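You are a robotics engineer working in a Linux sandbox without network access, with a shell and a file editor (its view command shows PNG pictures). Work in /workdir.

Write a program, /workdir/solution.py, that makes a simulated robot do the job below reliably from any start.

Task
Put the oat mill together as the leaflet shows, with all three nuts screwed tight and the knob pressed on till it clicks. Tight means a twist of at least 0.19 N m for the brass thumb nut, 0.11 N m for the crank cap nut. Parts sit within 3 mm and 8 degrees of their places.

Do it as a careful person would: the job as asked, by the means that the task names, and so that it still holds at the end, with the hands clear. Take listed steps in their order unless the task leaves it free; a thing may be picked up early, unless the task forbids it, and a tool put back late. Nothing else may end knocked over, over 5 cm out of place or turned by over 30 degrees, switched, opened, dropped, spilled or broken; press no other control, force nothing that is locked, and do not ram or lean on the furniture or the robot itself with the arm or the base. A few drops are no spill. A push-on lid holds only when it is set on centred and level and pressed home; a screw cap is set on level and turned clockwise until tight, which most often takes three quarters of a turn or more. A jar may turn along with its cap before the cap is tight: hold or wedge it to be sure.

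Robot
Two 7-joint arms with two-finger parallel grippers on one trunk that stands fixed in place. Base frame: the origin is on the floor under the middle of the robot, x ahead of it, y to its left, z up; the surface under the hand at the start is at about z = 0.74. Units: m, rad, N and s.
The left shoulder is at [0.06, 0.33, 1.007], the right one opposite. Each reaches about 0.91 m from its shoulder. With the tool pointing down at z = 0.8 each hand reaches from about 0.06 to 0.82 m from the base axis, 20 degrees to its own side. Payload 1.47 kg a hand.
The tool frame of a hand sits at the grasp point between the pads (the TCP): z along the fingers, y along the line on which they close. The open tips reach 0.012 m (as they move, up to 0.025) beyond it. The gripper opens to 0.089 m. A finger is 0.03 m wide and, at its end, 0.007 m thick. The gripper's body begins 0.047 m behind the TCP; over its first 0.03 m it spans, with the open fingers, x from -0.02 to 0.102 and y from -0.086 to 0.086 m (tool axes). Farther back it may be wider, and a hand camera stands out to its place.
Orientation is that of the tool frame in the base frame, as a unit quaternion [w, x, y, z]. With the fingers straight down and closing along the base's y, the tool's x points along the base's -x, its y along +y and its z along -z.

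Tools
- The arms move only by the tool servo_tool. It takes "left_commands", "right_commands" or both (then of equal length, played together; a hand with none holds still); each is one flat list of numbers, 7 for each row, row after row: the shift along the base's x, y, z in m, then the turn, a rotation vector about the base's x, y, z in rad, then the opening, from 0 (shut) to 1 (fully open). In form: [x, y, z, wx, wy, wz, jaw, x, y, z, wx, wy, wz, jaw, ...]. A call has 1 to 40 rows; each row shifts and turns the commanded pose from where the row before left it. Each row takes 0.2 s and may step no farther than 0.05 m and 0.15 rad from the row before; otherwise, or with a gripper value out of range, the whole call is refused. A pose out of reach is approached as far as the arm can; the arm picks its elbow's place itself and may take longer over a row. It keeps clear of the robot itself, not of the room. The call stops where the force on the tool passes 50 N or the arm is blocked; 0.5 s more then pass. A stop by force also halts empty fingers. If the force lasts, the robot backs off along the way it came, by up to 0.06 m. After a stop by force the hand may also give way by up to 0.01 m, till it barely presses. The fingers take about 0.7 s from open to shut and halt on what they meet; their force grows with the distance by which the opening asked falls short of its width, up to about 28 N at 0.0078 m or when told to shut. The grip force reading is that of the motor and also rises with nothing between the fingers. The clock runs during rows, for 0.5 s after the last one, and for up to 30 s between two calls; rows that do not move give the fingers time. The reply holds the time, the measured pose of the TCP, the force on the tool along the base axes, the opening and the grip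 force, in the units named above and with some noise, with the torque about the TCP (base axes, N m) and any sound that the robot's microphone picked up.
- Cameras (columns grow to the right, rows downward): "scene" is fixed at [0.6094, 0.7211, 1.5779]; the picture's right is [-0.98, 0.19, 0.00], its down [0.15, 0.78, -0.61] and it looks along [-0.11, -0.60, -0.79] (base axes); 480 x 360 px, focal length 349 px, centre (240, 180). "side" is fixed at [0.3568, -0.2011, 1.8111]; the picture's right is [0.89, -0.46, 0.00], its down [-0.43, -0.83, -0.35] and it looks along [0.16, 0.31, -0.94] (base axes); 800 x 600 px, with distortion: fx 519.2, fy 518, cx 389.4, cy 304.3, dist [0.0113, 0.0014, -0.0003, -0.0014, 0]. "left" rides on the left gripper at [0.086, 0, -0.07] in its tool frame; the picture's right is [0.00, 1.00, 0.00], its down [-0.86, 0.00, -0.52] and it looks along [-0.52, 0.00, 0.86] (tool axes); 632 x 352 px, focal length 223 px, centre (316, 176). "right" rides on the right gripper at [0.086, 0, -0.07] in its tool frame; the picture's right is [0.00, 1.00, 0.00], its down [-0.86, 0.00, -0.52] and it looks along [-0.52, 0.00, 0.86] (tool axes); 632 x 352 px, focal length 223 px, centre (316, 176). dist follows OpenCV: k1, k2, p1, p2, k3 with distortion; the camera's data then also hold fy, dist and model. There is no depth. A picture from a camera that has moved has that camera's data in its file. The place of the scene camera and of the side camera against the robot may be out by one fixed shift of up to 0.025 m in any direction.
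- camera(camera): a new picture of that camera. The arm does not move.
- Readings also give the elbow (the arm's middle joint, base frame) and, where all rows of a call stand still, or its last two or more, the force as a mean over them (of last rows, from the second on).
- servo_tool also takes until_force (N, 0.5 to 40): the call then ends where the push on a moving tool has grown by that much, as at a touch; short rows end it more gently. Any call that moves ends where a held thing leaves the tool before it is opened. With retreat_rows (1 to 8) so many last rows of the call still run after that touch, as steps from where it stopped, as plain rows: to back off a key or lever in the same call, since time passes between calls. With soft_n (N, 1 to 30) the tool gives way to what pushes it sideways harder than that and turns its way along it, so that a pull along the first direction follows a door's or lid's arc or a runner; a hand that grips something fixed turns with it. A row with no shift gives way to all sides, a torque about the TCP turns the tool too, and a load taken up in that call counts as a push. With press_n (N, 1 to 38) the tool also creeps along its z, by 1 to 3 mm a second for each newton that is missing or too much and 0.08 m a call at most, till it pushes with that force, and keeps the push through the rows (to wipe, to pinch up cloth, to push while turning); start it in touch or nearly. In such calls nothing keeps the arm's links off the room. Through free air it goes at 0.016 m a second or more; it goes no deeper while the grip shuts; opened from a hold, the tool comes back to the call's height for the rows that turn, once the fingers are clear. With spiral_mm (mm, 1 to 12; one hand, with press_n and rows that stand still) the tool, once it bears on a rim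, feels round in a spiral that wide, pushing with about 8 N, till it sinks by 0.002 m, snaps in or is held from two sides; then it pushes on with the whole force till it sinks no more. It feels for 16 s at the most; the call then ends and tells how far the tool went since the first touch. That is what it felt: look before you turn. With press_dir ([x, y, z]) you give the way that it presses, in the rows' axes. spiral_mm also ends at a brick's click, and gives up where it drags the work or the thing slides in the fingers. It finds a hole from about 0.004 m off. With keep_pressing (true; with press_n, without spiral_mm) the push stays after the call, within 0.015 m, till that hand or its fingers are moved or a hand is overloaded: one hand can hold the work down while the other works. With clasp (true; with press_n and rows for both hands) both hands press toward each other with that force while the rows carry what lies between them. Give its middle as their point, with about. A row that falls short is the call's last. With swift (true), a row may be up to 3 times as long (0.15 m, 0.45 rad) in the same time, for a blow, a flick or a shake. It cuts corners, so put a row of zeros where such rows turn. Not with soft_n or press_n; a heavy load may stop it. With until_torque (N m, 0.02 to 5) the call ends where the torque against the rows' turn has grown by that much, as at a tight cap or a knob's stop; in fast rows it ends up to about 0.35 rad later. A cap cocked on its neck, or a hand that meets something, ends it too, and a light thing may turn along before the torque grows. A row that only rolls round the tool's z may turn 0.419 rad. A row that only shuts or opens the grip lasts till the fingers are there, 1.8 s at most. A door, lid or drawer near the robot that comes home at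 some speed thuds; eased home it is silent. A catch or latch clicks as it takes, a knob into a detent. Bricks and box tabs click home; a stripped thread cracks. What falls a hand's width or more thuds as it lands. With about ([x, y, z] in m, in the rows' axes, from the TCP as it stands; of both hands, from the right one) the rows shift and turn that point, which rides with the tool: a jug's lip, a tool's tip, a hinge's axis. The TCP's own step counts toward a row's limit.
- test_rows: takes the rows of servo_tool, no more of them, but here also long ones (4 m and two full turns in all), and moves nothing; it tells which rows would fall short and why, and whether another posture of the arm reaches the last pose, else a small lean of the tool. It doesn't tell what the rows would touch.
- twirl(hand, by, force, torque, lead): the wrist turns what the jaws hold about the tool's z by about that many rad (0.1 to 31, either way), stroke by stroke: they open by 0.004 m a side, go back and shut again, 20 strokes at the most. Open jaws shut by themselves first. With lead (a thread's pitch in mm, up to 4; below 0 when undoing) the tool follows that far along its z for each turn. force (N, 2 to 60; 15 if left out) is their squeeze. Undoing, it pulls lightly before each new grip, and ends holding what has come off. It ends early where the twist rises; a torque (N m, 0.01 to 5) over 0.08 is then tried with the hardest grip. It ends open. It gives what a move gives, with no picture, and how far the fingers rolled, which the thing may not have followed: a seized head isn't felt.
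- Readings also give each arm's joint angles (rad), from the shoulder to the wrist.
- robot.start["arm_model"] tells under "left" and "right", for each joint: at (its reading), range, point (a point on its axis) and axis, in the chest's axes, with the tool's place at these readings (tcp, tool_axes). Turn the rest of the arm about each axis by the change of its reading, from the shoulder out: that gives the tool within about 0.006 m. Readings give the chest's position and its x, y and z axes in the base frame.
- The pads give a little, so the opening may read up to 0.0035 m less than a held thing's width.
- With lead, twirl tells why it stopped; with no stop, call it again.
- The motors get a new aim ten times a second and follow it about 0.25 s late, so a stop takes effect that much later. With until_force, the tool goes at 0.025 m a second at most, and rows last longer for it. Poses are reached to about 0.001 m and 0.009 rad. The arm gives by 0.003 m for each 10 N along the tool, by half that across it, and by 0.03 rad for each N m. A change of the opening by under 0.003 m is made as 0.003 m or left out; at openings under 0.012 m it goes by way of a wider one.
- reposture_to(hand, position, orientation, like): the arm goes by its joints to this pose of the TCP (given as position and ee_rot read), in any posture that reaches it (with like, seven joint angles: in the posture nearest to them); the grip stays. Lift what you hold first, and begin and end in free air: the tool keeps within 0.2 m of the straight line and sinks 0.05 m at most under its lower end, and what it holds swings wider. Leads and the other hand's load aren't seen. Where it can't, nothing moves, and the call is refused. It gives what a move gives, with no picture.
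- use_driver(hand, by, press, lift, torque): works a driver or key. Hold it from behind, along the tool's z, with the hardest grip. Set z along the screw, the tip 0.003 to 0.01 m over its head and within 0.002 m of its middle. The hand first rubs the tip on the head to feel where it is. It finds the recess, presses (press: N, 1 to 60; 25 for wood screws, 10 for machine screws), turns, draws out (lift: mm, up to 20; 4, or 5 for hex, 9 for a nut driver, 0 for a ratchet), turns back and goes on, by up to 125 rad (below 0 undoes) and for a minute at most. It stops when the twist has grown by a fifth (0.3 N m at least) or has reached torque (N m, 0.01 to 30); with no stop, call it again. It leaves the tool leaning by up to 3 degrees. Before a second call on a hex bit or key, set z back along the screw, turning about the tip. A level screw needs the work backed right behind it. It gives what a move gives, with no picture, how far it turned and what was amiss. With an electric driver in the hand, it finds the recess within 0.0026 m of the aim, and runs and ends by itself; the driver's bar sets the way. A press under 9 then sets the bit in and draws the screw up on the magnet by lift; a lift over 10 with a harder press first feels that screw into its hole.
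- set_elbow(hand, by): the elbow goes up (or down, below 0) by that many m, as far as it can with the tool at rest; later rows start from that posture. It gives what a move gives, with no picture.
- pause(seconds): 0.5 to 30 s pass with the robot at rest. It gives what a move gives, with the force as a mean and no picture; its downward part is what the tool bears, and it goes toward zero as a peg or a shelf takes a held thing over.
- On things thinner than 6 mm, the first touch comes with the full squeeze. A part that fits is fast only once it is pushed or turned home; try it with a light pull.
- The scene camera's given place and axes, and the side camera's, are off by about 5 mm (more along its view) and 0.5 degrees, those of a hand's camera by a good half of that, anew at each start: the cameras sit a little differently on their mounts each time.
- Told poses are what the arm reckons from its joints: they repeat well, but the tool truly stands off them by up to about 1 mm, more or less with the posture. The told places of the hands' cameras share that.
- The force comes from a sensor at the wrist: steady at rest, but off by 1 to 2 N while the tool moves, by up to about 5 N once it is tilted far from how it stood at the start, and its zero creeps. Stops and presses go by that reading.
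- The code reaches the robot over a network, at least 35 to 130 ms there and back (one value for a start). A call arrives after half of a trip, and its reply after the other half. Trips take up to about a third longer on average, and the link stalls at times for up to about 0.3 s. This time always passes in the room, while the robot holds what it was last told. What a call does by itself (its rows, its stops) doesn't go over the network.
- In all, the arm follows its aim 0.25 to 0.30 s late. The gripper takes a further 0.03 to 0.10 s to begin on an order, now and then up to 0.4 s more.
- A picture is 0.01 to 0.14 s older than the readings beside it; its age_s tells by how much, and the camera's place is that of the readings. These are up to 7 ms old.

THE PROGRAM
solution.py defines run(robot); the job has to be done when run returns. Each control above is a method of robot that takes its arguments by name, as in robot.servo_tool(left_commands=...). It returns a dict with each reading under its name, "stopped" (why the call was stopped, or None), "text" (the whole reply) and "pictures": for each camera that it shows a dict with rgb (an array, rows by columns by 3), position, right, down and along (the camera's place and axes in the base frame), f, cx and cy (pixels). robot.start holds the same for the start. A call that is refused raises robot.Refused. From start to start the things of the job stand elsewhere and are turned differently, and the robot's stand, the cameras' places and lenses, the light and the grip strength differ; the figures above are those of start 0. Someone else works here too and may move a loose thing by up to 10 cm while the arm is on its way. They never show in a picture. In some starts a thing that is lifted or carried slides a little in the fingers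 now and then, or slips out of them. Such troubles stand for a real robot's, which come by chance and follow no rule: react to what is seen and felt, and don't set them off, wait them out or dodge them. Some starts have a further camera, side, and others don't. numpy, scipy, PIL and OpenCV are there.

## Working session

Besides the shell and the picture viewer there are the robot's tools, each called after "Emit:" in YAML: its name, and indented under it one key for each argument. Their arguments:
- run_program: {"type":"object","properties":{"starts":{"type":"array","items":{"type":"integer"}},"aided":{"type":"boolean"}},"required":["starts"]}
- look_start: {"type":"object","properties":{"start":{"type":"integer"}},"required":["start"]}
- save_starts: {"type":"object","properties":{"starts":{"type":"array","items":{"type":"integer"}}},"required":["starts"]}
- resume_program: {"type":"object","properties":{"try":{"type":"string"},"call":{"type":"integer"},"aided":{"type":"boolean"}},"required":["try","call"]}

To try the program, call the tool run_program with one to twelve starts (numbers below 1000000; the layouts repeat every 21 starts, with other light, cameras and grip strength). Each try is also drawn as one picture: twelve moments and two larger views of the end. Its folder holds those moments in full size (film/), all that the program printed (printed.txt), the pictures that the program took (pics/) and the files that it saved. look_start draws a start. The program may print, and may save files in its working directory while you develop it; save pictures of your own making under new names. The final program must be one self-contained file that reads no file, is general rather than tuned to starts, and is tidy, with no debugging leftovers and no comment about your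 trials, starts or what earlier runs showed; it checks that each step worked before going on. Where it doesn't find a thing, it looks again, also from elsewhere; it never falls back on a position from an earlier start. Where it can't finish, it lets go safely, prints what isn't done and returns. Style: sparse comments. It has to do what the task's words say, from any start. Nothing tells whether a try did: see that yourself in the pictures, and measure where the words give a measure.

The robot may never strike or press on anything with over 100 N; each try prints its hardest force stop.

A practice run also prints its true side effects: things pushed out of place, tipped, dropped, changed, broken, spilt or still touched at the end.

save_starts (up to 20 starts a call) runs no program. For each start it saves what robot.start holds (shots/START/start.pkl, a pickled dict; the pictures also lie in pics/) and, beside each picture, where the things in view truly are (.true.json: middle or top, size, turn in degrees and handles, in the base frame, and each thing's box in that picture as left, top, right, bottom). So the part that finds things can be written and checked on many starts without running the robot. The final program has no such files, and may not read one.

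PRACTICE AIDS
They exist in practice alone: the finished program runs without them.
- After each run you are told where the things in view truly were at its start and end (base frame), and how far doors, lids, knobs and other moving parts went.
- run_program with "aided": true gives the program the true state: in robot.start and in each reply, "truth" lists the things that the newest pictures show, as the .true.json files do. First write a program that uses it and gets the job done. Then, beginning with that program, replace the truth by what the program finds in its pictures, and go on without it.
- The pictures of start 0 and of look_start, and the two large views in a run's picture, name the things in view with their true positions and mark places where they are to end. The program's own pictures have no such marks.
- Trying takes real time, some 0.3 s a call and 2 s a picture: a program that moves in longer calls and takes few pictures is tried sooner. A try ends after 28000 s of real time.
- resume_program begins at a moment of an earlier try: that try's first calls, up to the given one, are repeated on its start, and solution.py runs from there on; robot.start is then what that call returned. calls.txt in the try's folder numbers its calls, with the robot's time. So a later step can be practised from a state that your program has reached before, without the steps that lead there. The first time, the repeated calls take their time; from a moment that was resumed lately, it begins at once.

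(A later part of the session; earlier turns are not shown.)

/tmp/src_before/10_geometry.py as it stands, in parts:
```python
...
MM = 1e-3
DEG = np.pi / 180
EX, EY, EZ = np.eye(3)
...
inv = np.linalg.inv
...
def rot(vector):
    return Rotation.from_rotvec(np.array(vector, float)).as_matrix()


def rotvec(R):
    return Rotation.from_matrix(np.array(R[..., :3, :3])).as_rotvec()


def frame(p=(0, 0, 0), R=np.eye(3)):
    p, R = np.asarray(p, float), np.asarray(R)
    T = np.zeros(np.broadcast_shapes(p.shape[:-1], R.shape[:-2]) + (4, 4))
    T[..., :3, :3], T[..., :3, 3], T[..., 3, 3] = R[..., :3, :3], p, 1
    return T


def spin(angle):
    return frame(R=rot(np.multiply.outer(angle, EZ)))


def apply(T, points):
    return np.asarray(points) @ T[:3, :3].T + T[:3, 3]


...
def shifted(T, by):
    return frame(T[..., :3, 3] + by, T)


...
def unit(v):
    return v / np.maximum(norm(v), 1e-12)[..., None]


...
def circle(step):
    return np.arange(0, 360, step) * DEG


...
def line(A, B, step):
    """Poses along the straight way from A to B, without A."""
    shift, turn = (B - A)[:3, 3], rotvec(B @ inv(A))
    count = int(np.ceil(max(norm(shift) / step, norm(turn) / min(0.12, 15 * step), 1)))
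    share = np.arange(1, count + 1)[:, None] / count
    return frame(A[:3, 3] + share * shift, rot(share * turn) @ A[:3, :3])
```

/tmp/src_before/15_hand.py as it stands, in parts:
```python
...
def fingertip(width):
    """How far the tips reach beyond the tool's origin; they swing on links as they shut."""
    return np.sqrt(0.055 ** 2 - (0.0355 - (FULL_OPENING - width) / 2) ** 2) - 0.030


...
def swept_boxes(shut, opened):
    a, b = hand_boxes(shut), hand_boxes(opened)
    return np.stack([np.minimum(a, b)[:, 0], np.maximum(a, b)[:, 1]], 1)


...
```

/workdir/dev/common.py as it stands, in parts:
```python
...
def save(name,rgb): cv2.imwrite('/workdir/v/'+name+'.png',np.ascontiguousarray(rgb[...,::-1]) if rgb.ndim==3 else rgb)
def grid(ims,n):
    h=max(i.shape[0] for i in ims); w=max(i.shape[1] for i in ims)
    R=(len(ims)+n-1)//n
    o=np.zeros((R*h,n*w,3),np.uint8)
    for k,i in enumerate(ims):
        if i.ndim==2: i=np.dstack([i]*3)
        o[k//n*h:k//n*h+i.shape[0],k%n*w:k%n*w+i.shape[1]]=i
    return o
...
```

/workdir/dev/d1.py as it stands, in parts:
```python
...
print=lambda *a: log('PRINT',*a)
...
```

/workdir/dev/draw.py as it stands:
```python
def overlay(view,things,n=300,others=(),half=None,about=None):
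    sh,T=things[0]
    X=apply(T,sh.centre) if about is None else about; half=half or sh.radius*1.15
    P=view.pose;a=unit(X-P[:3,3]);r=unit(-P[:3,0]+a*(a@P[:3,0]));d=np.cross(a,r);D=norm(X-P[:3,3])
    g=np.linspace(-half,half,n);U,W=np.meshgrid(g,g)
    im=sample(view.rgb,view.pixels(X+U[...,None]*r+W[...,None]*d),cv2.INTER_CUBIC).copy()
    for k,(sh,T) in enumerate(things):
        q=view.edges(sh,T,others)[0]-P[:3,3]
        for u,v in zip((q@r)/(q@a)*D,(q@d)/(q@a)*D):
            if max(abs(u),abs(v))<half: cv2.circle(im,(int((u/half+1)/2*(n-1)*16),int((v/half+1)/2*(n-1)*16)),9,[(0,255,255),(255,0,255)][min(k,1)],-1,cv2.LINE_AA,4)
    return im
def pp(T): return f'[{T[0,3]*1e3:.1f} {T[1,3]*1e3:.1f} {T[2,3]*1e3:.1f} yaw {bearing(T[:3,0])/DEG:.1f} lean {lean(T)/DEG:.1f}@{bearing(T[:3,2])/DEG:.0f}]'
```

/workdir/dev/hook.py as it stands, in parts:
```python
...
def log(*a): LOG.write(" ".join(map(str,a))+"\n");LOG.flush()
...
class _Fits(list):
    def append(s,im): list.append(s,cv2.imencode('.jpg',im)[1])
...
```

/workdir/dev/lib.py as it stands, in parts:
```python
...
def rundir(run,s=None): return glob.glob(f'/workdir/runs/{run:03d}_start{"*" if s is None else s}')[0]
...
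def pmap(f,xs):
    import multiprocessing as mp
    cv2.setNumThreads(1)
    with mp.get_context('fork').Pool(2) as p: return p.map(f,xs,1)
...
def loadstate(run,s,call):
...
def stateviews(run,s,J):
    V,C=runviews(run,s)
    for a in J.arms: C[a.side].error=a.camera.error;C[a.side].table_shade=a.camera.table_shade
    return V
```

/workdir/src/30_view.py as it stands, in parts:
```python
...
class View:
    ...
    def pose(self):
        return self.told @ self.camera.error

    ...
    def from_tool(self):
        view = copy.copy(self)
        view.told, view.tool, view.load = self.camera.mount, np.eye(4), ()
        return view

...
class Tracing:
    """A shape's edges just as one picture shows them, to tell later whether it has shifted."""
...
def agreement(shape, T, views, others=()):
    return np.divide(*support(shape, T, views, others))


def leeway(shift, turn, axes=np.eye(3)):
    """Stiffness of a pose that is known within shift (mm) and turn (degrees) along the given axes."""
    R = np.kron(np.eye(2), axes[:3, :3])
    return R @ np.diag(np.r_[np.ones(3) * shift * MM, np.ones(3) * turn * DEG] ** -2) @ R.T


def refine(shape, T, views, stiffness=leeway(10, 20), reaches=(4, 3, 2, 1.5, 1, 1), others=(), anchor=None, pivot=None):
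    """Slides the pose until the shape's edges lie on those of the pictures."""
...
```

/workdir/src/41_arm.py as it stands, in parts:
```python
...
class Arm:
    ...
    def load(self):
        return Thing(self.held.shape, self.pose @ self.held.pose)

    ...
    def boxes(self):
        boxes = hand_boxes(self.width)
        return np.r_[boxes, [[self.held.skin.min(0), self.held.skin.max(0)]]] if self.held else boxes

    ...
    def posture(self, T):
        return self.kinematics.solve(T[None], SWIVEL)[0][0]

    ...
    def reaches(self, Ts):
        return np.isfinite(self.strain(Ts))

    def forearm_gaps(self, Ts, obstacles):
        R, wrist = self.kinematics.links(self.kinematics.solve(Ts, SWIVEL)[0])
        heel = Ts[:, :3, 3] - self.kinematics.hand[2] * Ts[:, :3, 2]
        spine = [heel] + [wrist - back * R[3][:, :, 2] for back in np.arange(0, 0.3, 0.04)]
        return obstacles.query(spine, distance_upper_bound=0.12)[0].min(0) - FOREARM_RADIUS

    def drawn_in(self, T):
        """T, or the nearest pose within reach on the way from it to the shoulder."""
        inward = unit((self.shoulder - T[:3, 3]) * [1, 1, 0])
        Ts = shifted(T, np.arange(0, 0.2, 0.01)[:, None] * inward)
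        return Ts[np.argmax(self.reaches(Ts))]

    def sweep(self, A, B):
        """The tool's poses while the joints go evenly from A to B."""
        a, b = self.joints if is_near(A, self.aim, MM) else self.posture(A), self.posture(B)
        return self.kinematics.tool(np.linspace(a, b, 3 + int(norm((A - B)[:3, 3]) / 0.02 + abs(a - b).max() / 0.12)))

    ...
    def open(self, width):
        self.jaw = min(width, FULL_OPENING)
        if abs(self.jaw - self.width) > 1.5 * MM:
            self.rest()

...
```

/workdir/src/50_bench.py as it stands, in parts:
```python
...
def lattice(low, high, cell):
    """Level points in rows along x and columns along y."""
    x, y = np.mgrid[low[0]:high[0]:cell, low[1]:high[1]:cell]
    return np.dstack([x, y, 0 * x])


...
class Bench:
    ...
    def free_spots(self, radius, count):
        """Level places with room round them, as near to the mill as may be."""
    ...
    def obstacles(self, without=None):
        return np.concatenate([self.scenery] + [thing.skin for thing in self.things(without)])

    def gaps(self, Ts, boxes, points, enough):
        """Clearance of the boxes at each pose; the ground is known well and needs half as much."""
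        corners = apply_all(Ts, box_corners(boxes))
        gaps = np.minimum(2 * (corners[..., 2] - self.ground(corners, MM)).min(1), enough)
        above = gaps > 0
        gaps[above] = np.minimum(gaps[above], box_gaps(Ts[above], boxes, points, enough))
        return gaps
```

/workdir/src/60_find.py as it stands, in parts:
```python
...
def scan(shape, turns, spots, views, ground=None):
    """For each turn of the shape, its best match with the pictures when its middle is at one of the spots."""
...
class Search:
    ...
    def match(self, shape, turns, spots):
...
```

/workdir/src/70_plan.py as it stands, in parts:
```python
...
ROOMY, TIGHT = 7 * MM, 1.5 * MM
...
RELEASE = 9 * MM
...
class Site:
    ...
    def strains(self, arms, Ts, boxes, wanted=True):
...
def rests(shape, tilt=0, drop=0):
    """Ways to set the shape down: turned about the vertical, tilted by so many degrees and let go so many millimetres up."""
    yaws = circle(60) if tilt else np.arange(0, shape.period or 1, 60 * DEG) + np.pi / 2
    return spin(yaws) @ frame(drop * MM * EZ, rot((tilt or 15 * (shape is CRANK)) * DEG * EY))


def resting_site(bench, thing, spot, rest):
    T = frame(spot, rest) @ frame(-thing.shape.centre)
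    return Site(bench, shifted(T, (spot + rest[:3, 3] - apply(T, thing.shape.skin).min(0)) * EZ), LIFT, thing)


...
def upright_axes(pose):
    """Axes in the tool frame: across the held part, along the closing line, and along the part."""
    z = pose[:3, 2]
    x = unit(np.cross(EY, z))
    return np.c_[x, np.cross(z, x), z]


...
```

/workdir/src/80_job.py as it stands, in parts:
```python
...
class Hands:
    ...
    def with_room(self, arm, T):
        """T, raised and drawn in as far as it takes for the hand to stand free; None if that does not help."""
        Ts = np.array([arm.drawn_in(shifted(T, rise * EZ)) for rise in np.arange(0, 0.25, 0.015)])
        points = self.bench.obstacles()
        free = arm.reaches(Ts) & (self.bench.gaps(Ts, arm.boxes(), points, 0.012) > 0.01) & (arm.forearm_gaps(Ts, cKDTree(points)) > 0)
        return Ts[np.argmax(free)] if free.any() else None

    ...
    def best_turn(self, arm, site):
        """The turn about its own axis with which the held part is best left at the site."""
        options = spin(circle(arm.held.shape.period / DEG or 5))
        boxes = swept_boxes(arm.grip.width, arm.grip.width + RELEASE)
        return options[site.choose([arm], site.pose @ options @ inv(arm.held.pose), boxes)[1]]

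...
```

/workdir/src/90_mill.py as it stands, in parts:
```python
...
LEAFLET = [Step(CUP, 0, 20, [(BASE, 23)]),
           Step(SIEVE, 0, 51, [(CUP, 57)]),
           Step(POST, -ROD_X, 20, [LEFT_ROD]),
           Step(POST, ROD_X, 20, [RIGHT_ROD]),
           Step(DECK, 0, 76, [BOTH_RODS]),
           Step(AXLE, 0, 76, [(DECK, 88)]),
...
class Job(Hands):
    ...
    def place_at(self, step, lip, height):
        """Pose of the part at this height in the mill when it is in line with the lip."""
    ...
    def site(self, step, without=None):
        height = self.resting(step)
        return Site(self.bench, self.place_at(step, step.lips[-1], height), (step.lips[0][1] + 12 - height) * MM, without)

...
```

```bash
cd /workdir; cat src/60_find.py; cat dev/d1.py | cut -c1-330
```

```text
# Finding parts

CELL = 3 * MM

Look = collections.namedtuple("Look", "tints edges filled")
LOOKS = {DECK: Look((0.18, 0.01, -0.17), 0.49, 0.75),
         BRIDGE: Look((0.19, -0.01, -0.18), 0.58, 0.7),
         NUT: Look((0.27, -0.35, -0.75), 0.52, 1),
         KNOB: Look((0.36, -0.63, -0.18), 0.6, 0.95),
         RING: Look((0.11, -0.82, 0.04), 0.58, 0.95),
         CAP: Look((0.14, -0.88, 0.03), 0.75, 1),
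         POST: Look((0.16, -1.01, -0.03), 0.68, 0.9),
         CUP: Look((0.12, -0.12, -0.04), 0.46, 0.55),
         SIEVE: Look((0.07, -0.31, 0.07), 0.44, 0.85),
         AXLE: Look((0.1, -0.05, 0.01), 0.35, 0.65),
         CRANK: Look((0.08, -0.16, 0.06), 0.36, 0.8),
         CONE: Look((0.07, 0.08, 0.06), 0.4, 0.55),
         HOPPER: Look((0.05, 0.04, 0.04), 0.29, 0.3)}
ROUNDS = ((2, 0.9), (4, 0.9), (9, 0.85), (16, 0.7))
NUDGES = np.array(list(itertools.product((-2, 2), (-2, 2), (-3, 3)))) * MM

Sighting = collections.namedtuple("Sighting", "rating thing")


def by_rating(entry):
    return entry[0]


def clearness(shape, T, views, others=()):
    return agreement(shape, T, views, others) / LOOKS[shape].edges


def likeness(shape, tints):
    usual = np.array(LOOKS[shape].tints)
    return 1 / (1 + norm((tints - usual) / ([0.1, 0.3, 0.1] + 0.25 * abs(usual))) ** 4)


def scan(shape, turns, spots, views, ground=None):
    """For each turn of the shape, its best match with the pictures when its middle is at one of the spots."""
    middle = spots.mean(0)
    for R in turns:
        T = frame(middle, R) @ frame(-shape.centre)
        shifts = spots - middle
        if ground:
            low = apply(T, shape.hull)
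            low = low[low[:, 2] < low[:, 2].min() + 0.01]
            shifts[:, 2] = (ground(low + shifts[:, None]) - low[:, 2]).max(1)
            lift = shifts[:, 2].mean() * EZ
            T, shifts = shifted(T, lift), shifts - lift
        total, count = np.zeros(len(spots)), 10
        for view in views:
            points, _, normals, _ = view.edges(shape, T)
            if len(points):
                every = slice(None, None, 1 + len(points) // 70)
                grain = sample(view.soft_grain, view.pixels(points[every] + shifts[:, None]))
                weights = balanced(normals[every], np.ones(grain.shape[1]))
                total += grain.reshape(len(spots), -1) @ (weights[:, None] * doubled(normals[every])).ravel()
                count += weights.sum()
        yield total.max() / count, shifted(T, shifts[total.argmax()])


def oddness(bench, view):
    """How far each pixel's colour is from that of the bare board or table behind it, and where that can be told."""
    height, width = view.free.shape
    rays = np.float32(view.rays(np.mgrid[:width, :height].T.reshape(-1, 2))).reshape(height, width, 3)
    behind = view.eye + rays * ((bench.board.pose[2, 3] - view.eye[2]) / np.minimum(rays[..., 2:], -1e-3))
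    known = bench.on_table(behind, -0.01) & (view.free > 0) & (rays[..., 2] < -0.4)
    level = known.copy()
    for card in bench.leaflet:
        at = view.pixels(card.skin)
        at = at[(abs(at) < 900).all(1)]
        if len(at):
            level &= cv2.fillConvexPoly(np.ones_like(view.free), cv2.convexHull(np.int32(at)), 0) > 0
    tints = bench.tints(view) * np.float32([12, 3.5, 10])
    odd = np.ones((height, width), np.float32)
    known &= level | (tints[..., 1] < -0.7)
    for part in (level & bench.on_board(behind), level & ~bench.on_board(behind)):
        if part.sum() < 2000:
            known &= ~part
            continue
        bare = np.median(tints[part], axis=0)
        for tolerance in (1.5, 0.6):
            weight = np.float32(part * (np.exp(-(norm(tints - bare) / tolerance) ** 2) + 1e-3))[..., None]
            blend = cv2.blur(cv2.blur(np.dstack([tints * weight, weight]), (71, 71)), (71, 71))
            bare = blend[..., :3] / np.maximum(blend[..., 3:], 1e-9)
        odd[part] = norm(tints - bare)[part]
    return np.dstack([np.minimum(cv2.blur(odd, (3, 3)), 1), np.float32(known)])


@functools.lru_cache(None)
def attitudes(shape):
    """Turns in which the shape may rest: about upright, lying or upside down, and propped up."""
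    step = min(0.35, (4 if shape is AXLE else 7) * MM / shape.radius)
    if shape.long:
        rolls, pitches = np.arange(-180, 180, 22.5) * DEG, (0, 14 * DEG) if shape is CRANK else (0,)
        angles = itertools.product(spread(0, shape.period, 0.7 * step), pitches, rolls)
    else:
        tilts = np.array([0, 92]) * DEG if shape is AXLE else np.linspace(0, np.pi, 1 + 2 * round(np.pi / 2 / step))
        angles = [(yaw, tilt, 0) for tilt in tilts for yaw in spread(0, 2 * np.pi, step / (np.sin(tilt) + 1e-6))]
    turns = Rotation.from_euler("ZYX", list(angles)).as_matrix()
    turns = turns[lean(turns) < (91 if shape in REVERSIBLE else 181) * DEG]
    kinds = np.where(lean(turns) < 32 * DEG, 0, np.where(abs(wrap(lean(turns), np.pi / 2)) < 15 * DEG, 1, 2))
    return [turns[kinds == kind] for kind in np.unique(kinds)]


def best_views(views, point, count):
    """The nearest pictures of the point, from different sides."""
    views = [view for view in views if view.shows(point + 0.012 * np.r_[np.eye(3), -np.eye(3)]).all()]
    ways = np.array([view.eye - point for view in views]).reshape(-1, 3)
    costs, chosen = norm(ways), []
    for _ in range(min(count, len(views))):
        k = costs.argmin()
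        chosen.append(views[k])
        costs *= 1 + np.exp(-(norm(unit(ways) - unit(ways[k])) / 0.3) ** 2)
        costs[k] = np.inf
    return chosen


def aligned(shape, T, views, others=()):
    """The pose slid along a slender part and turned about a keyed one until its ends, lugs or flats match best."""
    def best(options):
        return max(T @ options, key=lambda option: agreement(shape, option, views, others))

    if shape.long or shape is AXLE:
        T = best(frame(np.arange(-12, 13, 1.5)[:, None] * MM * (EX if shape.long else EZ)))
    if shape.period and not shape.long:
        T = best(spin(np.arange(0, shape.period, 4 * DEG)))
    return T


class Search:
    """Looks for parts where the pictures show something of their colour that no known thing explains."""

    def __init__(self, bench, views, focus=None):
        self.bench, self.views, self.focus = bench, views, focus
        self.odd = [packed(oddness(bench, view)) for view in views]
        self.tints = [packed(bench.tints(view)) for view in views]
        self.spots = lattice((0.15, -0.75), (1, 0.75), CELL)
        self.spots[..., 2] = bench.ground(self.spots)
        self.layers = [self.probe(self.spots + height * MM * EZ) for height in (7, 18)]
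        self.tried = {}

    def probe(self, points):
        """How much the points stand out in all pictures that show them, their colour, and how far to trust that."""
        count = plainness = colour = 0
        for view, oddities, tints in zip(self.views, self.odd, self.tints):
            at = view.pixels(points)
            odd, known = np.moveaxis(sample(oddities, at) + 1e-6, -1, 0)
            count += known
            plainness += known / (odd + 0.05)
            colour += sample(tints, at) * known[..., None]
        return count / plainness, colour / count[..., None], count / (count + 2)

    def unexplained(self, rim):
        mask = np.ones(self.spots.shape[:2], np.uint8)
        for thing in self.bench.things():
            if thing.shape is not PEG:
                cells = np.int32((thing.skin - self.spots[0, 0])[:, 1::-1] / CELL + 0.5)
                cv2.fillConvexPoly(mask, cv2.convexHull(np.ascontiguousarray(cells)), 0)
        return ndimage.distance_transform_edt(mask) * CELL > rim

    def strangers(self):
        """Points that cover the bulky things which are no part of the mill."""
        filled, _, trust = self.layers[1]
        bulky = ndimage.binary_opening((filled * trust > 0.65) & self.unexplained(0.02), iterations=11)
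        return thin_out(np.concatenate([self.spots[bulky] + height * EZ for height in (0.015, 0.04)]), 0.01)

    def rate(self, shape, T, views, others):
        """About one where the pictures show the shape at this pose."""
        filled, _, trust = self.probe(apply(T, shape.hull - MM * unit(shape.hull - shape.centre)))
        filled = np.percentile(filled[trust > 0.3], 20) if (trust > 0.3).any() else 0
        colour = likeness(shape, np.median(self.probe(apply(T, shape.bulk))[1], axis=0))
        return (clearness(shape, T, views, others) * self.bench.soundness(shape, T)
                * min(1, filled / LOOKS[shape].filled) * min(1, 0.45 + colour))

    def match(self, shape, turns, spots):
        middle = spots.mean(0) + 0.015 * EZ
        views = best_views(self.views, middle, 10)
        if len(views) < 2:
            return Sighting(0, None)
        others = self.bench.around(Thing(shape, frame(middle)), 0.08)
        guesses = []
        for _, T in sorted(scan(shape, turns, spots, views[:4], self.bench.ground), key=lambda entry: -entry[0]):
            if len(guesses) < 2 + len(turns) ** 0.35 and all(norm(apply(T - other, shape.hull)).max() > 9 * MM for other in guesses):
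                guesses.append(T)
        fits = [refine(shape, T, views, leeway((6, 6, 2), 10), (3, 2, 1.5, 1), others) for T in guesses]
        T = max(fits, key=lambda T: self.rate(shape, T, views, others))
        ways = [T] if shape in REVERSIBLE else [T, reversed_pose(shape, T)]
        fits = [refine(shape, aligned(shape, T, views, others), views, leeway(2, 5), (2, 1.5, 1), others) for T in ways]
        doubt = 0.3 if self.focus is None else 0.05
        T = max(fits, key=lambda T: support(shape, T, views, others) @ [1, -0.12]
                * self.bench.soundness(shape, T) * (1 - doubt * (lean(T) > 135 * DEG)))
        rating = self.rate(shape, T, views, others)
        for nudge in NUDGES:
            if 0.25 < rating < 0.95:
                other = shifted(turned(T, nudge[2] / shape.radius * EZ, apply(T, shape.centre)), nudge * [1, 1, 0])
                other = refine(shape, other, views, leeway((3, 3, 1), 5), (2, 1.5, 1), others)
                rating, T = max((rating, T), (self.rate(shape, other, views, others), other), key=by_rating)
        return Sighting(rating * (not self.bench.is_taken(Thing(shape, T))), Thing(shape, T))

    def leads(self, shape):
        """Kinds of attitude and spots at which to try the shape, the likeliest first."""
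        promise = np.max([filled * trust * likeness(shape, tints) for filled, tints, trust in self.layers], axis=0)
        promise = cv2.GaussianBlur(promise * self.unexplained(3 * MM), (0, 0), 0.6 * shape.box[1, 1] / CELL)
        if shape.long or shape is AXLE:
            offsets = lattice([-shape.radius] * 2, [shape.radius] * 2, CELL)
            bars = [np.float32((abs(offsets @ way) < CELL) & (norm(offsets) < shape.radius)) for way in heading(circle(20) / 2)]
            promise = np.max([cv2.filter2D(promise, -1, bar / bar.sum()) for bar in bars], axis=0)
        leads = [(0, 0, self.bench.fixtures[0].pose[None, :3, 3])] if shape is AXLE else []
        for rank in range(1, 15):
            peak = self.focus if rank == 1 and self.focus is not None else self.spots.reshape(-1, 3)[promise.argmax()]
            distance = norm((self.spots - peak)[..., :2])
            distance -= distance.min()
            promise[distance < 12 * MM + 0.5 * shape.radius] = 0
            leads += [(rank * (1, 1.5, 4.5)[kind], kind, self.spots[distance < (16 if kind else 12) * MM + 0.3 * shape.radius])
                      for kind in range(len(attitudes(shape)))]
        return [lead[1:] for lead in sorted(leads, key=lambda lead: lead[0])]

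    def is_sure(self, sighting):
        """Anything but a plain, upright part has to be seen from near by."""
        near = self.focus is not None and norm((sighting.thing.centre - self.focus)[:2]) < 0.06
        return near or (sighting.rating > 0.85 and lean(sighting.thing.pose) < 20 * DEG)

    def accept(self, thing):
        self.bench.loose.append(Thing(thing.shape, self.bench.levelled(thing.shape, thing.pose)))
        for key, (rating, other) in self.tried.items():
            if rating and self.bench.is_taken(other):
                self.tried[key] = Sighting(0, None)

    def find(self, shapes):
        """Adds the shapes that it is sure of to the bench's loose things, and returns sightings of the rest."""
        missing = sorted(shapes, key=list(LOOKS).index)
        for tries, least in ROUNDS:
            for shape in list(missing):
                for kind, spots in self.leads(shape)[:tries]:
                    key = shape, kind, spots.tobytes()
                    if key not in self.tried and not any(map(self.is_sure, self.sightings(shape, 0.9))):
                        self.tried[key] = self.match(shape, attitudes(shape)[kind], spots)
                for sighting in filter(self.is_sure, self.sightings(shape, least)[:missing.count(shape)]):
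                    self.accept(sighting.thing)
                    missing.remove(shape)
                    break
        return [sighting for shape in set(missing) for sighting in self.sightings(shape, 0.4)]

    def sightings(self, shape, least):
        return sorted((entry for key, entry in self.tried.items() if key[0] is shape and entry.rating > least),
                      key=by_rating, reverse=True)

QUIET|={'match','find_base','find_board','is_gone'}
print=lambda *a: log('PRINT',*a)
T0=time.process_time()
def _plan(r,*a):
    p,th,pose,site=r;log(f'PLAN {th.shape.name} {pp(pose)} cost {p.cost:.1f}',p.arm and p.arm.side,p.arm and f'pitch {180-lean(p.grasp)/DEG:.0f} w {p.grip.width*1e3:.0f}+{p.spread*1e3:.0f}','VIA '+pp(site.pose) if site else '',f'cpu {time.process_time()-T0:.0f}')
spy(globals(),'plan_fetch',_plan)
def _state(J):
    st=LEAFLET[J.done]
    log('STEP',J.done,st.shape.name,'call',CALLS[0]);save_state(J)
def save_state(J):
    class Pk(pickle.Pickler):
        def persistent_id(s,o): return o.name if isinstance(o,Shape) else o.__name__ if any(o is c for c in(Thing,Bench,Camera)) else None
    with open(f'state{CALLS[0]}.pkl','wb') as o: Pk(o).dump((J.bench,J.done,[(a.camera,a.aim,a.jaw,a.held,a.lost) for a in J.arms],J.robot.start['arm_model']))
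spy(Job,'fit_next',before=_state)
def _gone(r,J,th,views):
    others=J.bench.around(th,.15);sh=th.shape
    vs=[v for v in views if norm(v.eye-th.centre)<.45 and len(v.edges(sh,th.pose,others)[0])>.5*len(sh.edges(apply(inv(th.pose),v.eye))[0])]
    if vs:
        T=REF(sh,th.pose,vs,leeway((1,1,.3),.5),(2,1.5,1),others);log('  GONE' if r else '  here',sh.name,sys._getframe(2).f_code.co_name,[v.n for v in vs],'%.2f %.1f'%(clearness(sh,T,vs,others),norm((T-th.pose)[:3,3])*1e3),f'fit{len(FITS)}' if r else '')
        if r: FITS.append(overlay(vs[-1],[(sh,T)],240,others,half=sh.radius*1.5))
spy(Hands,'is_gone',_gone)
def _found(r,S,shapes): log(f'SEARCH v{S.views[0].n}:{S.views[-1].n+1}',S.focus,[s.name for s in shapes] if len(shapes)<6 else '',*[f'{t.shape.name[:4]} {x:.2f}{np.int32(t.centre*1e3)}' for x,t in r[:3]])
def _acc(S,t):
    if S.focus is not None: log('FOUND',t.shape.name,'%.2f'%S.sightings(t.shape,.5)[0].rating,pp(t.pose))
spy(Search,'accept',before=_acc)
spy(Job,'find_on_mill',lambda r,*a: r and log('ON MILL'))
spy(Search,'find',_found)
spy(Job,'sink',lambda r,J,a,s,h,e,*x: log(f'  sunk {a.held.shape.name} {J.height(a.load):.1f} for {h} off {((a.load.pose-s)[:2,3]*1e3).round(1)}'))
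spy(Hands,'check_load',lambda r,J,a,*x: r and log(f'  SLID {a.held.shape.name} {r*1e3:.0f}'))
_off=lambda T,g: np.r_[(T-g.seen)[:2,3]*1e3,rotvec(T@inv(g.seen))[2]/DEG].round(1)
spy(Groping,'after_catch',lambda r,g,T,push: log('  PROBING z%.1f'%(T[2,3]*1e3-749),_off(T,g),'push',push[:2].round(1),'next',_off(r,g)))
_run=run
def run(robot):
    try: _run(Spy(robot))
    except Exception: log(traceback.format_exc())
    log('END cpu',time.process_time()-T0,'calls',CALLS[0]);dump()
```

```bash
cd /workdir/dev; cat > t1.py <<'E'
from lib import *
import sys
def episodes(run,s):
    st=sorted(int(os.path.basename(f)[5:-4]) for f in glob.glob(rundir(run,s)+'/state*.pkl'))
    J=loadstate(run,s,st[-1]);V=stateviews(run,s,J);ep=[]
    for v in V:
        if v.load: ep.append(v)
        elif ep:
            if len(ep)>1: yield ep
            ep=[]
    if len(ep)>1: yield ep
def hp(v): return inv(v.picture['tool'])@v.load[0].pose
def one(a):
    run,s=a;out=[]
    for ep in episodes(run,s):
        sh=ep[0].load[0].shape;v0=ep[0].from_tool();T=hp(ep[1]);tr=Tracing(sh,T,v0);line_=[];flag=False
        for v in ep[1:]:
            w=v.from_tool();piv=apply(inv(T),0.017*EZ)
            T=refine(tr,T,[w],leeway((.3,.05,.1),(.1,.2,.5),upright_axes(T)),(2,1.5,1,1),pivot=piv)
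            a0=agreement(tr,T,[w])
            spots=apply(T,sh.centre)+lattice((-.016,-.016),(.016,.022),.8*MM).reshape(-1,3)[:,[0,2,1]]
            turns=rot(np.arange(-8,9)[:,None]*min(1.2*MM/sh.radius,3*DEG)*EY)@T[:3,:3]
            g=sorted(scan(tr,turns,spots,[w]),key=by_rating)[-4:]
            f=[refine(tr,G,[w],leeway((2,.05,2),(.1,3,.5),upright_axes(T)),(2,1.5,1,1),pivot=piv) for _,G in g]
            B=max(f,key=lambda G:agreement(tr,G,[w]));a1=agreement(tr,B,[w])
            if a1>a0+.06:
                flag=True;d=(apply(B,piv)-apply(T,piv))*1e3;dn=unit(-v.picture['tool'][2,:3]*[1,0,1])
                line_.append(f'v{v.n} {a0:.2f}>{a1:.2f} x{d[0]:.1f} z{d[2]:.1f} p{rotvec(B@inv(T))[1]/DEG:.1f} (dn{dn[0]:.1f})');T=B
            else: line_.append(f'{a0:.2f}');flag|=a0<.3
            for k in('smooth','grain','soft_grain'): v.__dict__.pop(k,None)
        if flag: out.append(f'{run}/{s} {sh.name}: '+' | '.join(line_))
    return out
if __name__=='__main__':
    for o in pmap(one,[(29,s) for s in(45,46,47,48,49,50,55,57,58,59,60,62)]+[(28,38)]):
        for l in o: print(l)
E
time python t1.py
```

```text
29/45 burr deck: 0.72 | v75 0.29>0.67 x0.1 z2.1 p3.4 (dn-0.0) | 0.70 | 0.69 | v78 0.36>0.68 x-0.2 z-0.3 p-3.3 (dn0.0) | 0.68 | v80 0.34>0.68 x0.0 z-0.5 p-4.8 (dn0.0) | 0.66
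29/45 cone burr: 0.55 | 0.51 | 0.51 | v97 0.12>0.49 x-3.7 z1.8 p5.0 (dn-0.4) | 0.48 | 0.48 | 0.44 | v101 0.03>0.20 x4.7 z22.4 p-15.5 (dn-0.4) | v102 -0.05>0.41 x-10.9 z-16.4 p-0.3 (dn-0.4)
29/45 cone burr: 0.56 | v113 0.15>0.53 x-1.6 z-0.0 p3.6 (dn-0.4) | 0.53 | 0.53 | v116 0.07>0.53 x-2.5 z0.6 p4.2 (dn-0.4) | 0.53 | 0.53 | 0.53 | v120 0.44>0.56 x0.2 z-0.1 p-5.3 (dn-0.4) | 0.55
29/45 ring burr: 0.54 | v129 0.43>0.52 x0.3 z-1.3 p1.6 (dn-0.8) | 0.53 | 0.48 | 0.44
29/45 bridge: 0.74 | 0.74 | 0.69 | 0.72 | 0.64 | 0.61 | v180 0.12>0.63 x-0.6 z-0.5 p4.8 (dn-0.0) | 0.62 | 0.60 | 0.57 | v184 0.48>0.75 x0.9 z2.1 p-3.7 (dn0.0)
29/45 bridge: 0.71 | v202 0.59>0.69 x0.5 z-0.3 p0.0 (dn0.0) | 0.66 | 0.71 | 0.63 | 0.66
29/45 knob: v315 0.23>0.56 x-0.7 z0.2 p9.3 (dn-0.1)
29/46 spacer post: 0.71 | 0.63 | v59 0.49>0.55 x-4.6 z-1.3 p-16.9 (dn-0.5) | 0.57
29/46 ring burr: v105 0.56>0.66 x0.0 z-1.2 p-0.6 (dn-0.9) | v106 0.58>0.65 x0.6 z-0.6 p3.8 (dn-0.9) | 0.65 | 0.69 | v109 0.52>0.69 x-0.6 z1.8 p-3.1 (dn-0.9)
29/46 thumb nut: 0.73 | v160 0.58>0.65 x-1.8 z1.8 p0.3 (dn-0.2) | 0.64 | 0.61 | 0.62
29/47 spacer post: v136 0.15>0.63 x-3.6 z18.9 p0.1 (dn-0.2) | 0.49 | 0.66 | v139 0.31>0.69 x2.9 z-4.7 p-1.5 (dn-0.2)
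29/47 bridge: 0.71 | 0.62 | 0.70 | v147 0.53>0.65 x-0.1 z0.8 p0.1 (dn-0.2) | 0.65 | v149 0.32>0.55 x-0.1 z2.4 p-0.5 (dn-0.2)
29/48 burr deck: 0.73 | 0.68 | 0.71 | 0.69 | 0.68 | v123 0.30>0.64 x-0.3 z0.2 p-4.7 (dn-0.0) | 0.63 | 0.54
29/48 spacer post: v231 0.46>0.55 x-2.6 z2.9 p-1.9 (dn0.3) | 0.57 | 0.48 | 0.56 | 0.59
29/48 thumb nut: 0.68 | 0.61 | 0.64 | 0.61 | v255 0.50>0.61 x-0.3 z-0.1 p-6.8 (dn-0.0)
29/49 burr deck: 0.68 | 0.62 | 0.67 | 0.65 | 0.64 | v80 0.27>0.61 x0.2 z-0.8 p-5.0 (dn-0.0)
29/50 burr deck: 0.73 | 0.72 | 0.74 | 0.73 | 0.71 | v83 0.31>0.66 x-0.5 z0.3 p-4.3 (dn-0.0) | 0.67
29/55 axle: 0.54 | v87 0.40>0.47 x0.0 z0.6 p1.3 (dn0.0) | 0.40 | 0.48 | 0.45
29/55 ring burr: 0.66 | 0.57 | 0.60 | 0.56 | 0.59 | v108 0.56>0.64 x-0.0 z-0.2 p3.4 (dn-0.9)
29/55 bridge: 0.69 | 0.65 | 0.63 | 0.70 | 0.66 | 0.67 | v148 0.33>0.59 x0.9 z-0.8 p-4.4 (dn0.0)
29/57 cone burr: 0.51 | v99 0.23>0.53 x-2.7 z1.2 p2.2 (dn-0.4) | 0.53 | 0.52 | v102 0.05>0.30 x6.2 z16.6 p-8.4 (dn-0.4)
29/57 bridge: 0.71 | v179 0.49>0.67 x0.1 z0.6 p1.7 (dn0.0) | 0.66 | 0.64 | 0.62 | 0.63 | v184 0.40>0.62 x-0.2 z-0.1 p1.4 (dn0.0) | v185 0.38>0.63 x0.1 z-0.6 p-2.3 (dn0.0)
29/57 cap nut: 0.71 | v225 0.39>0.70 x-0.0 z-0.3 p-3.6 (dn-0.3) | 0.67 | 0.62
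29/57 knob: 0.68 | v238 0.31>0.48 x-16.7 z21.0 p4.2 (dn-0.9) | 0.43 | 0.40
29/58 axle: 0.37 | v84 0.37>0.45 x-1.6 z1.8 p2.2 (dn-0.0) | 0.35 | 0.42
29/58 ring burr: 0.74 | 0.61 | 0.57 | 0.59 | v105 0.54>0.60 x-0.6 z0.2 p3.2 (dn-0.9)
29/59 axle: 0.48 | v96 0.39>0.51 x-0.3 z0.7 p1.4 (dn-0.0) | 0.38 | 0.40
29/60 axle: v85 0.51>0.62 x-0.7 z0.2 p-0.8 (dn-0.1) | v86 0.50>0.59 x1.8 z-1.2 p0.4 (dn-0.1) | 0.59 | 0.45
29/62 burr deck: 0.72 | 0.69 | 0.69 | 0.69 | 0.68 | v81 0.19>0.64 x-0.1 z-1.0 p5.0 (dn-0.0) | 0.64 | 0.53
29/62 axle: 0.50 | v89 0.42>0.62 x-0.3 z3.9 p0.2 (dn-0.1) | 0.49 | 0.51
29/62 bridge: 0.64 | 0.65 | 0.59 | 0.58 | 0.60 | v173 0.33>0.54 x0.6 z-0.9 p-4.8 (dn-0.3)
29/62 thumb nut: v188 0.58>0.65 x-1.8 z0.3 p13.7 (dn-0.9) | v189 0.44>0.52 x1.6 z-1.9 p-0.3 (dn-0.9) | 0.54 | 0.55
28/38 spacer post: 0.72 | 0.60 | 0.66 | 0.63 | 0.63 | v63 0.52>0.68 x-1.1 z1.0 p-0.9 (dn-0.5)
28/38 burr deck: 0.70 | v91 0.30>0.68 x-0.6 z1.0 p3.7 (dn-0.0) | 0.65 | 0.67 | 0.65 | 0.64 | 0.48 | v97 0.24>0.70 x0.9 z2.9 p-1.9 (dn-0.0)
28/38 axle: 0.45 | v133 0.43>0.51 x2.5 z-1.8 p-0.0 (dn-0.0) | 0.39 | 0.39 | 0.46
28/38 ring burr: 0.63 | 0.52 | 0.53 | v154 0.48>0.56 x-3.1 z1.7 p5.4 (dn-0.9) | v155 0.42>0.59 x-0.1 z1.5 p0.2 (dn-0.9) | 0.49 | 0.49
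28/38 bridge: v189 0.57>0.64 x0.3 z-0.3 p0.1 (dn-0.0) | 0.63 | 0.62 | 0.64 | 0.54
real	0m46.916s
user	1m29.029s
sys	0m0.939s
```

```bash
cd /workdir/dev; cat > t2.py <<'E'
import re,glob,numpy as np,collections
D=[]
for f in sorted(glob.glob('../runs/029_start*/log.txt')):
    tare=None;last=None;L=open(f).readlines()
    for i,l in enumerate(L):
        if l.startswith('STEP'): tare=None
        m=re.match(r'  #(\d+).*?F \[([^]]*)\]',l)
        if m:
            last=np.array(m[2].split(),float)
            if tare is not None and 'until_force' in l and 'stopped' not in l and 'sunk' in L[i+1]:
                d=last-tare;D.append(d)
                if d[2]>1.0: print(f[17:19],m[1],d.round(1),L[i+1].strip()[5:40])
        if 'sunk' in l and tare is None: tare=last
D=np.array(D);print(len(D),np.percentile(D[:,2],[1,10,50,90,95]),np.percentile(np.hypot(D[:,0],D[:,1]),[50,90,95]))
E
python t2.py; grep -m3 -h "mean" ../runs/0[01]*/printed.txt </dev/null | head -3 | cut -c1-400
```

```text
45 269 [-2.   0.4  2.7] burr deck 154.3 for 153 off [-1.2 -
45 555 [-1.5 -0.1  3.7] cone burr 165.9 for 163 off [ 1.3 -
45 604 [-1.5 -0.9  3.6] ring burr 93.5 for 91.0 off [ 0.4 -
45 672 [-2.6 -2.   2.9] spacer post 155.5 for 153 off [-1.2
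45 674 [-0.3 -3.2  1.2] spacer post 93.7 for 96.0 off [-0.2
45 676 [-3.3  1.1  8.2] spacer post 87.5 for 82.0 off [0.2 
45 779 [-4.7  0.2  5.3] bridge 157.8 for 153 off [ 0.3 -0.8
45 781 [-4.4  0.6 11.2] bridge 157.6 for 152.0 off [-0.1 -0
45 1344 [-0.6  0.4  3.9] knob 176.6 for 174.0 off [ 1.2 -0. 
46 444 [-2.9  1.   7.5] spacer post 88.1 for 82.0 off [ 0.9
46 528 [ 1.  -1.7  2.6] thumb nut 167.3 for 165.4 off [-0.1
46 531 [-2.3 -1.8  6.2] thumb nut 161.9 for 156.4 off [ 0.1
46 568 [-1.5 -0.2  3. ] thumb nut 167.2 for 165.4 off [-0.5
47 463 [-1.5  0.5  3.6] spacer post 155.9 for 153 off [0.  
47 639 [-2.  -1.5  1.2] crank 162.8 for 163 off [-0.  -0.2]
48 401 [-0.3 -0.4  2.6] burr deck 155.3 for 153 off [ 0.2 -
48 473 [-2.  -1.3  8.2] burr deck 73.8 for 70.0 off [0.1 0.
48 916 [-1.4  3.3  1.3] spacer post 95.8 for 96.0 off [0.2 
48 918 [-1.4 -1.8  8.1] spacer post 85.8 for 82.0 off [0.1 
48 978 [-0.9 -0.7  3.3] thumb nut 167.9 for 165.4 off [0.7 
49 286 [-0.7  0.8  2.8] burr deck 153.6 for 153 off [ 1.  -
50 231 [-3.4  1.6  7.3] spacer post 19.6 for 14.0 off [ 0.7
50 262 [0.1 0.2 3. ] burr deck 155.5 for 153 off [-0.2 -
55 339 [-2.7 -0.2  1.7] cone burr 99.6 for 99.0 off [-0.3  
55 455 [-2.2  1.6  6.4] spacer post 156.0 for 153 off [-0.4
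55 488 [-1.8  1.4  5.1] spacer post 155.9 for 153 off [-0.3
55 522 [-0.8 -0.2  3.6] bridge 155.3 for 153 off [-0.1 -0.1
55 523 [-0.9 -0.3  3.9] bridge 152.2 for 152.0 off [ 0.3 -0
55 559 [ 0.3 -1.   6.5] bridge 143.8 for 138.0 off [-0.6 -0
55 668 [ 3.1 -1.   1.7] crank 163.4 for 163 off [ 0.9 -0.2]
57 240 [-0.6  0.5  3.6] burr deck 156.4 for 153 off [-0.3  
57 582 [-0.2 -0.2  1.4] bridge 171.6 for 171 off [ 0.4 -0.2
57 598 [-3.1  1.2  5.7] bridge 156.9 for 153 off [-0.2 -0.5
57 600 [-3.8  0.7 10.5] bridge 157.0 for 152.0 off [ 0.1 -0
57 641 [-1.3  0.4  3.4] thumb nut 167.1 for 165.4 off [-0.6
57 685 [-1.5  0.4  3.1] thumb nut 168.0 for 165.4 off [0.4 
57 777 [-0.3 -0.5  4.4] cap nut 184.7 for 180.4 off [0.5 0.
58 590 [-1.3 -0.4  3.4] thumb nut 167.9 for 165.4 off [0.4 
59 227 [ 1.7 -2.1  1.2] spacer post 27.2 for 28.0 off [ 0.2
59 549 [-1.1  0.   4.6] bridge 156.3 for 153 off [0.1 0.2]
60 532 [-0.8  0.1  2. ] thumb nut 166.8 for 165.4 off [0.2 
62 265 [-2.2  0.1  4.4] burr deck 156.6 for 153 off [ 0.3 -
62 277 [-1.6  0.2  8.1] burr deck 74.6 for 70.0 off [-0.1 -
62 529 [-0.8 -0.7  2.9] spacer post 155.8 for 153 off [-0. 
62 532 [-3.3  1.9  7.6] spacer post 87.9 for 82.0 off [-0.3
62 562 [-0.6  0.2  4.1] bridge 156.1 for 153 off [ 0.6 -0.1
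62 563 [-0.6  0.1  4.9] bridge 152.4 for 152.0 off [0. 0.]
62 600 [-1.1 -1.8  4.5] bridge 145.7 for 138.0 off [-0.1  0
62 761 [ 0.1 -1.3  3.2] crank 164.6 for 163 off [ 0.6 -1.3]
334 [-0.4   -0.2    0.2    3.     4.535] [0.31622777 1.78478567 2.71191116]
left_mean force: [-2.46, 4.62, -2.67]
right_mean force: [2.27, -6.29, 3.01]
left_mean force: [-3.14, -0.87, -0.94]
```

```bash
cd /workdir/dev; cat > e4.py <<'E'
from lib import *
J=loadstate(29,49,356);a=J.arms[0];b=J.bench;sh=a.held.shape
print(pp(a.held.pose),fingertip(.056))
for spot in b.free_spots(sh.radius,5):
    for rest in rests(sh,0,0):
        s=resting_site(b,a.held,spot,rest)
        Ts=s.pose@spin(circle(180))@inv(a.held.pose);boxes=swept_boxes(a.grip.width,a.grip.width+RELEASE)
        print(pp(s.pose),s.strains([a],Ts,boxes).round(1),(b.gaps(Ts,boxes,s.points,ROOMY)*1e3).round(1))
E
python e4.py | head -8; cd ..; dev/lg 29 47 100 116 130 | grep -v fit; dev/lg 29 47 148 160 130 | grep -v fit | tail -7; dev/lg 29 57 276 292 130 | grep -E "PLAN|fit_load|SLID|PRINT"; dev/lg 29 60 225 238 140
```

```text
[-13.0 -0.1 24.5 yaw -180.0 lean 179.5@-1] 0.021558486207413033
[992.3 416.4 739.9 yaw 90.0 lean 0.0@0] [[inf inf]] [5.8 5.8]
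[992.3 416.4 739.9 yaw 150.0 lean 0.0@0] [[inf inf]] [5.8 5.8]
[992.3 416.4 739.9 yaw -150.0 lean 0.0@0] [[inf inf]] [5.8 5.8]
[922.3 516.4 739.9 yaw 90.0 lean 0.0@0] [[inf inf]] [5.8 5.8]
[922.3 516.4 739.9 yaw 150.0 lean 0.0@0] [[inf inf]] [5.8 5.8]
[922.3 516.4 739.9 yaw -150.0 lean 0.0@0] [[inf inf]] [5.8 5.8]
[662.1 -403.5 739.9 yaw 90.0 lean 0.0@0] [[inf inf]] [5.8 5.8]
 #100 154s r servo 2 [ 0. 0. 10.] -> [ 730.3 -102.9 884.8] F [ 0.1 0.4 -0.1] w88.8
 #101 156s r repos -> [ 730.4 -120.1 884.7] F [ 0. 0.4 -0.1] w88.8
 #102 157s r servo 3 [ 9.5 3. -25. ] -> [ 740.1 -117.2 859.1] F [ 0.1 0.4 -0.3] w88.8
FOUND knob 1.04 [818.9 -127.4 752.1 yaw 67.0 lean 85.5@65]
SEARCH v26:32 [ 0.83 -0.11 0.74] ['knob']
STEP 0 flour cup call 103
PLAN flour cup [493.1 387.9 749.6 yaw -128.6 lean 0.4@102] cost 0.4 left pitch 0 w 54+16 cpu 82
 #104 162s l servo 3 [0. 0. 0.] -> [ 360.1 369.6 1087. ] F [-0.1 -0.1 -0. ] w69.9
 #105 166s r repos -> [ 359.7 -290.2 1087.1] F [0.4 0.3 0. ] w88.8
 #106 168s l repos -> [493.3 388.7 837. ] F [-0.3 -0.2 0.3] w69.9
 #108 169s l servo 1 [ 0.2 0.4 -20. ] -> [492.9 389.4 817. ] F [-0.2 -0.1 0.1] w69.9
 #109 172s l servo 11 [ 0.1 -0.3 -40. ] uf6} -> [493.4 388.8 777. ] F [-0.1 -0.1 0.4] w69.9
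 #111 173s l servo 3 [0. 0. 0.] -> [493.5 388.9 777.1] F [-0.2 -0.2 0.4] w53.7
 #113 175s l servo 7 [ 0. 0. 30.] -> [493.2 389. 807.3] F [ 0. 0. -0.5] w53.7
 #115 178s l servo 8 [ 0. 0. 150.] -> [493.2 389. 957.4] F [-0.4 0.1 -0.6] w53.7
PRINT Trying again: there is no clear way for the hand.
STEP 0 flour cup call 115
 #116 181s l repos -> [661.5 195. 896.1] F [-0.1 0. -0.3] w53.7
 #152 236s l servo 5 [ 0. 0. -75.] -> [588.6 395.9 838.8] F [ 0. -0.3 -0.1] w70.5
 #154 237s l servo 1 [ 0.3 0.8 -20. ] -> [589.3 396. 818.8] F [-0.2 -0.4 0. ] w70.5
 #155 240s l servo 12 [ -0. 0. -40.] uf6} -> [589.5 396.9 779.1] F [-0.2 -0.4 0. ] w70.5
 #157 242s l servo 3 [0. 0. 0.] -> [589.5 396.8 779.1] F [-0.2 -0.3 0.2] w53.7
 #159 244s l servo 7 [ 0. 0. 30.] -> [589.9 397.1 809.8] F [-0.3 -0.4 -0.2] w53.7
PRINT Trying again: there is no clear way for the hand.
STEP 1 flour sieve call 160
PLAN cone burr [822.5 -136.6 740.3 yaw -170.1 lean 0.0@-47] cost 2.1 right pitch 25 w 18+16 cpu 85
 fit54 fit_load cone burr v[86] [-5.3 -0.1 38.9 yaw 119.9 lean 155.2@0] moved [ 0.3 -0.1 0.2] [ 0. -0. -0.1] ag 0.53
 fit55 fit_load trace v[87] [-5.3 -0.1 38.9 yaw 119.9 lean 155.2@-0] moved [-0. 0. -0.] [-0. -0. 0.] ag 0.65
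PRINT Trying again: the hand cannot get there.
 #225 347s l servo 3 [0. 0. 0.] -> [667.9 -75. 825.7] F [-1.1 -1.1 -1.7] w26.9
 #226 348s l servo 5 [ 0. 0. 30.] -> [668.1 -74.7 855.4] F [-1. -0.5 -1.4] w26.9
STEP 4 burr deck call 227
PLAN burr deck [574.6 -9.7 748.7 yaw 90.2 lean 0.0@-176] cost 5.0 right pitch 0 w 56+7 cpu 82
 #228 351s l servo 6 [ 0. 0. 100.] -> [668.6 -75.3 956.1] F [-1.3 -0.8 -1.7] w26.9
 #229 353s l repos -> [ 359.5 370.9 1087.7] F [-1.6 0.1 -0.3] w26.9
 #230 356s r repos -> [574.5 -37.7 906. ] F [ 0. 0.3 -0.5] w63.6
 #231 358s r servo 5 [ 0. 0. -75.] -> [574.9 -37.5 830.4] F [ 0.2 0.2 -0.3] w63.6
 fit32 pick burr deck v[67] [575.0 -9.7 748.7 yaw 90.0 lean 0.1@-86] moved [ 0.5 -0. 0. ] [ 0.1 0. -0.2] ag 0.61
 #233 359s r servo 1 [ 0.4 -0.1 -20. ] -> [575. -38.2 812.1] F [ 0. 0.2 -0.2] w63.6
 #234 362s r servo 12 [ -0. 0. -40.] uf6} -> [575.4 -37.6 781.1] F [0. 0.2 0.6] w63.6 row 11 (right hand): touch"}
 #235 363s r servo 5 [ 0. -0. 30.1] -> [575.1 -37.8 810.4] F [ 0.1 0.1 -0.5] w63.6
 #236 364s r servo 3 [0. 0. 0.] -> [575.2 -37.8 810.6] F [ 0.1 0.1 -0.5] w88.4
 #237 366s r servo 6 [ 0. 0. 100.] -> [574.8 -37.7 910.6] F [ 0.1 0.1 -0.3] w88.4
 #238 368s r repos -> [555.9 -45. 884.5] F [ 0.1 0.3 -0.3] w88.4
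```

```bash
cd /workdir; dev/lg 29 60 255 268 140 | grep -vE "repos"; cd dev; cat > e4.py <<'E'
from lib import *
J=loadstate(29,47,160);a=J.arms[0];b=J.bench;step=LEAFLET[1];a.joints=a.posture(a.aim)
turn=J.best_turn(a,J.site(step));T=J.place_at(step,step.lips[0],77)@turn@inv(a.held.pose)
for side in(-.05,.05):
    G=J.with_room(a,T@frame(side*EY));print(pp(a.aim),pp(G))
    pts=np.concatenate([b.obstacles()]);tree=cKDTree(pts)
    for h in np.arange(.85,1.16,.05):
        over=[a.drawn_in(shifted(X,max(h-X[2,3],0)*EZ)) for X in(a.aim,G)]
        g=lambda P:(int(b.gaps(P,a.boxes(),pts,.03).min()*1e3),int(a.forearm_gaps(P,tree).min()*1e3+10))
        print(round(h,2),a.reaches(over[1][None]),g(a.sweep(*over)),g(line(a.aim,over[0],.01)),g(line(G,over[1],.01)),g(G[None]))
J=loadstate(29,60,227);V=stateviews(29,60,J);save('a',grid([V[67].rgb,V[68].rgb],2))
E
python e4.py
```

```text
 #255 388s r servo 4 [ 0. 0. -50.] -> [553.7 24.3 859.7] F [-0.2 0.1 -0.4] w88.4
FOUND burr deck 1.21 [535.8 48.2 750.0 yaw 88.9 lean 0.1@156]
SEARCH v68:74 [ 0.58 -0.01 0.74] ['burr deck']
PRINT Trying again: the fingers missed the burr deck.
STEP 4 burr deck call 258
PLAN burr deck [535.8 48.2 748.7 yaw 88.9 lean 0.0@156] cost 4.0 right pitch 0 w 56+16 cpu 100
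 #259 408s r servo 3 [0. 0. 0.] -> [535. -11.2 859.8] F [ 0. 0. -0.3] w72.4
 fit33 pick burr deck v[74] [535.7 47.8 748.7 yaw 89.0 lean 0.1@83] moved [-0. -0.4 0.1] [-0.1 0. 0.1] ag 0.59
 #262 412s r servo 1 [ -0.1 -0.3 -20. ] -> [536.4 75.9 812.2] F [ 0. 0. -0.2] w72.4
 #263 414s r servo 12 [ -0. -0.1 -40. ] uf6} -> [536. 75.8 772.9] F [-0.1 -0.1 -0.2] w72.4
 fit34 pick burr deck v[74, 75] [535.7 47.5 748.9 yaw 88.9 lean 0.2@85] moved [ 0. -0.3 0.2] [-0.1 0. -0. ] ag 0.53
 #265 416s r servo 3 [0. 0. 0.] -> [536. 75.8 773.2] F [-0.2 -0. -0. ] w55.9
 fit35 fit_load burr deck v[76] [-28.1 -0.0 24.2 yaw -0.1 lean 179.7@0] moved [ 0.3 -0. -0. ] [ 0. -0. -0.1] ag 0.55
 #267 418s r servo 7 [ 0. 0. 30.] -> [535.9 76. 803.5] F [-0.1 0.1 -1.3] w55.9
 fit36 fit_load trace v[77] [-28.1 -0.0 24.2 yaw -0.1 lean 179.7@-1] moved [0. 0. 0.] [-0. -0. 0.] ag 0.71
[589.6 396.8 809.1 yaw -90.0 lean 180.0@94] [717.2 75.1 855.7 yaw -45.2 lean 180.0@159]Traceback (most recent call last):
  File "/workdir/dev/e4.py", line 10, in <module>
    print(round(h,2),a.reaches(over[1][None]),g(a.sweep(*over)),g(line(a.aim,over[0],.01)),g(line(G,over[1],.01)),g(G[None]))
                                              ~^^^^^^^^^^^^^^^^
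  File "/workdir/dev/e4.py", line 9, in <lambda>
    g=lambda P:(int(b.gaps(P,a.boxes(),pts,.03).min()*1e3),int(a.forearm_gaps(P,tree).min()*1e3+10))
                                                           ~~~^^^^^^^^^^^^^^^^^^^^^^^^^^^^^^^^^^^^^
OverflowError: cannot convert float infinity to integer
```

View /workdir/v/a.png

```text
The path /workdir/v/a.png does not exist. Please provide a valid path.
```

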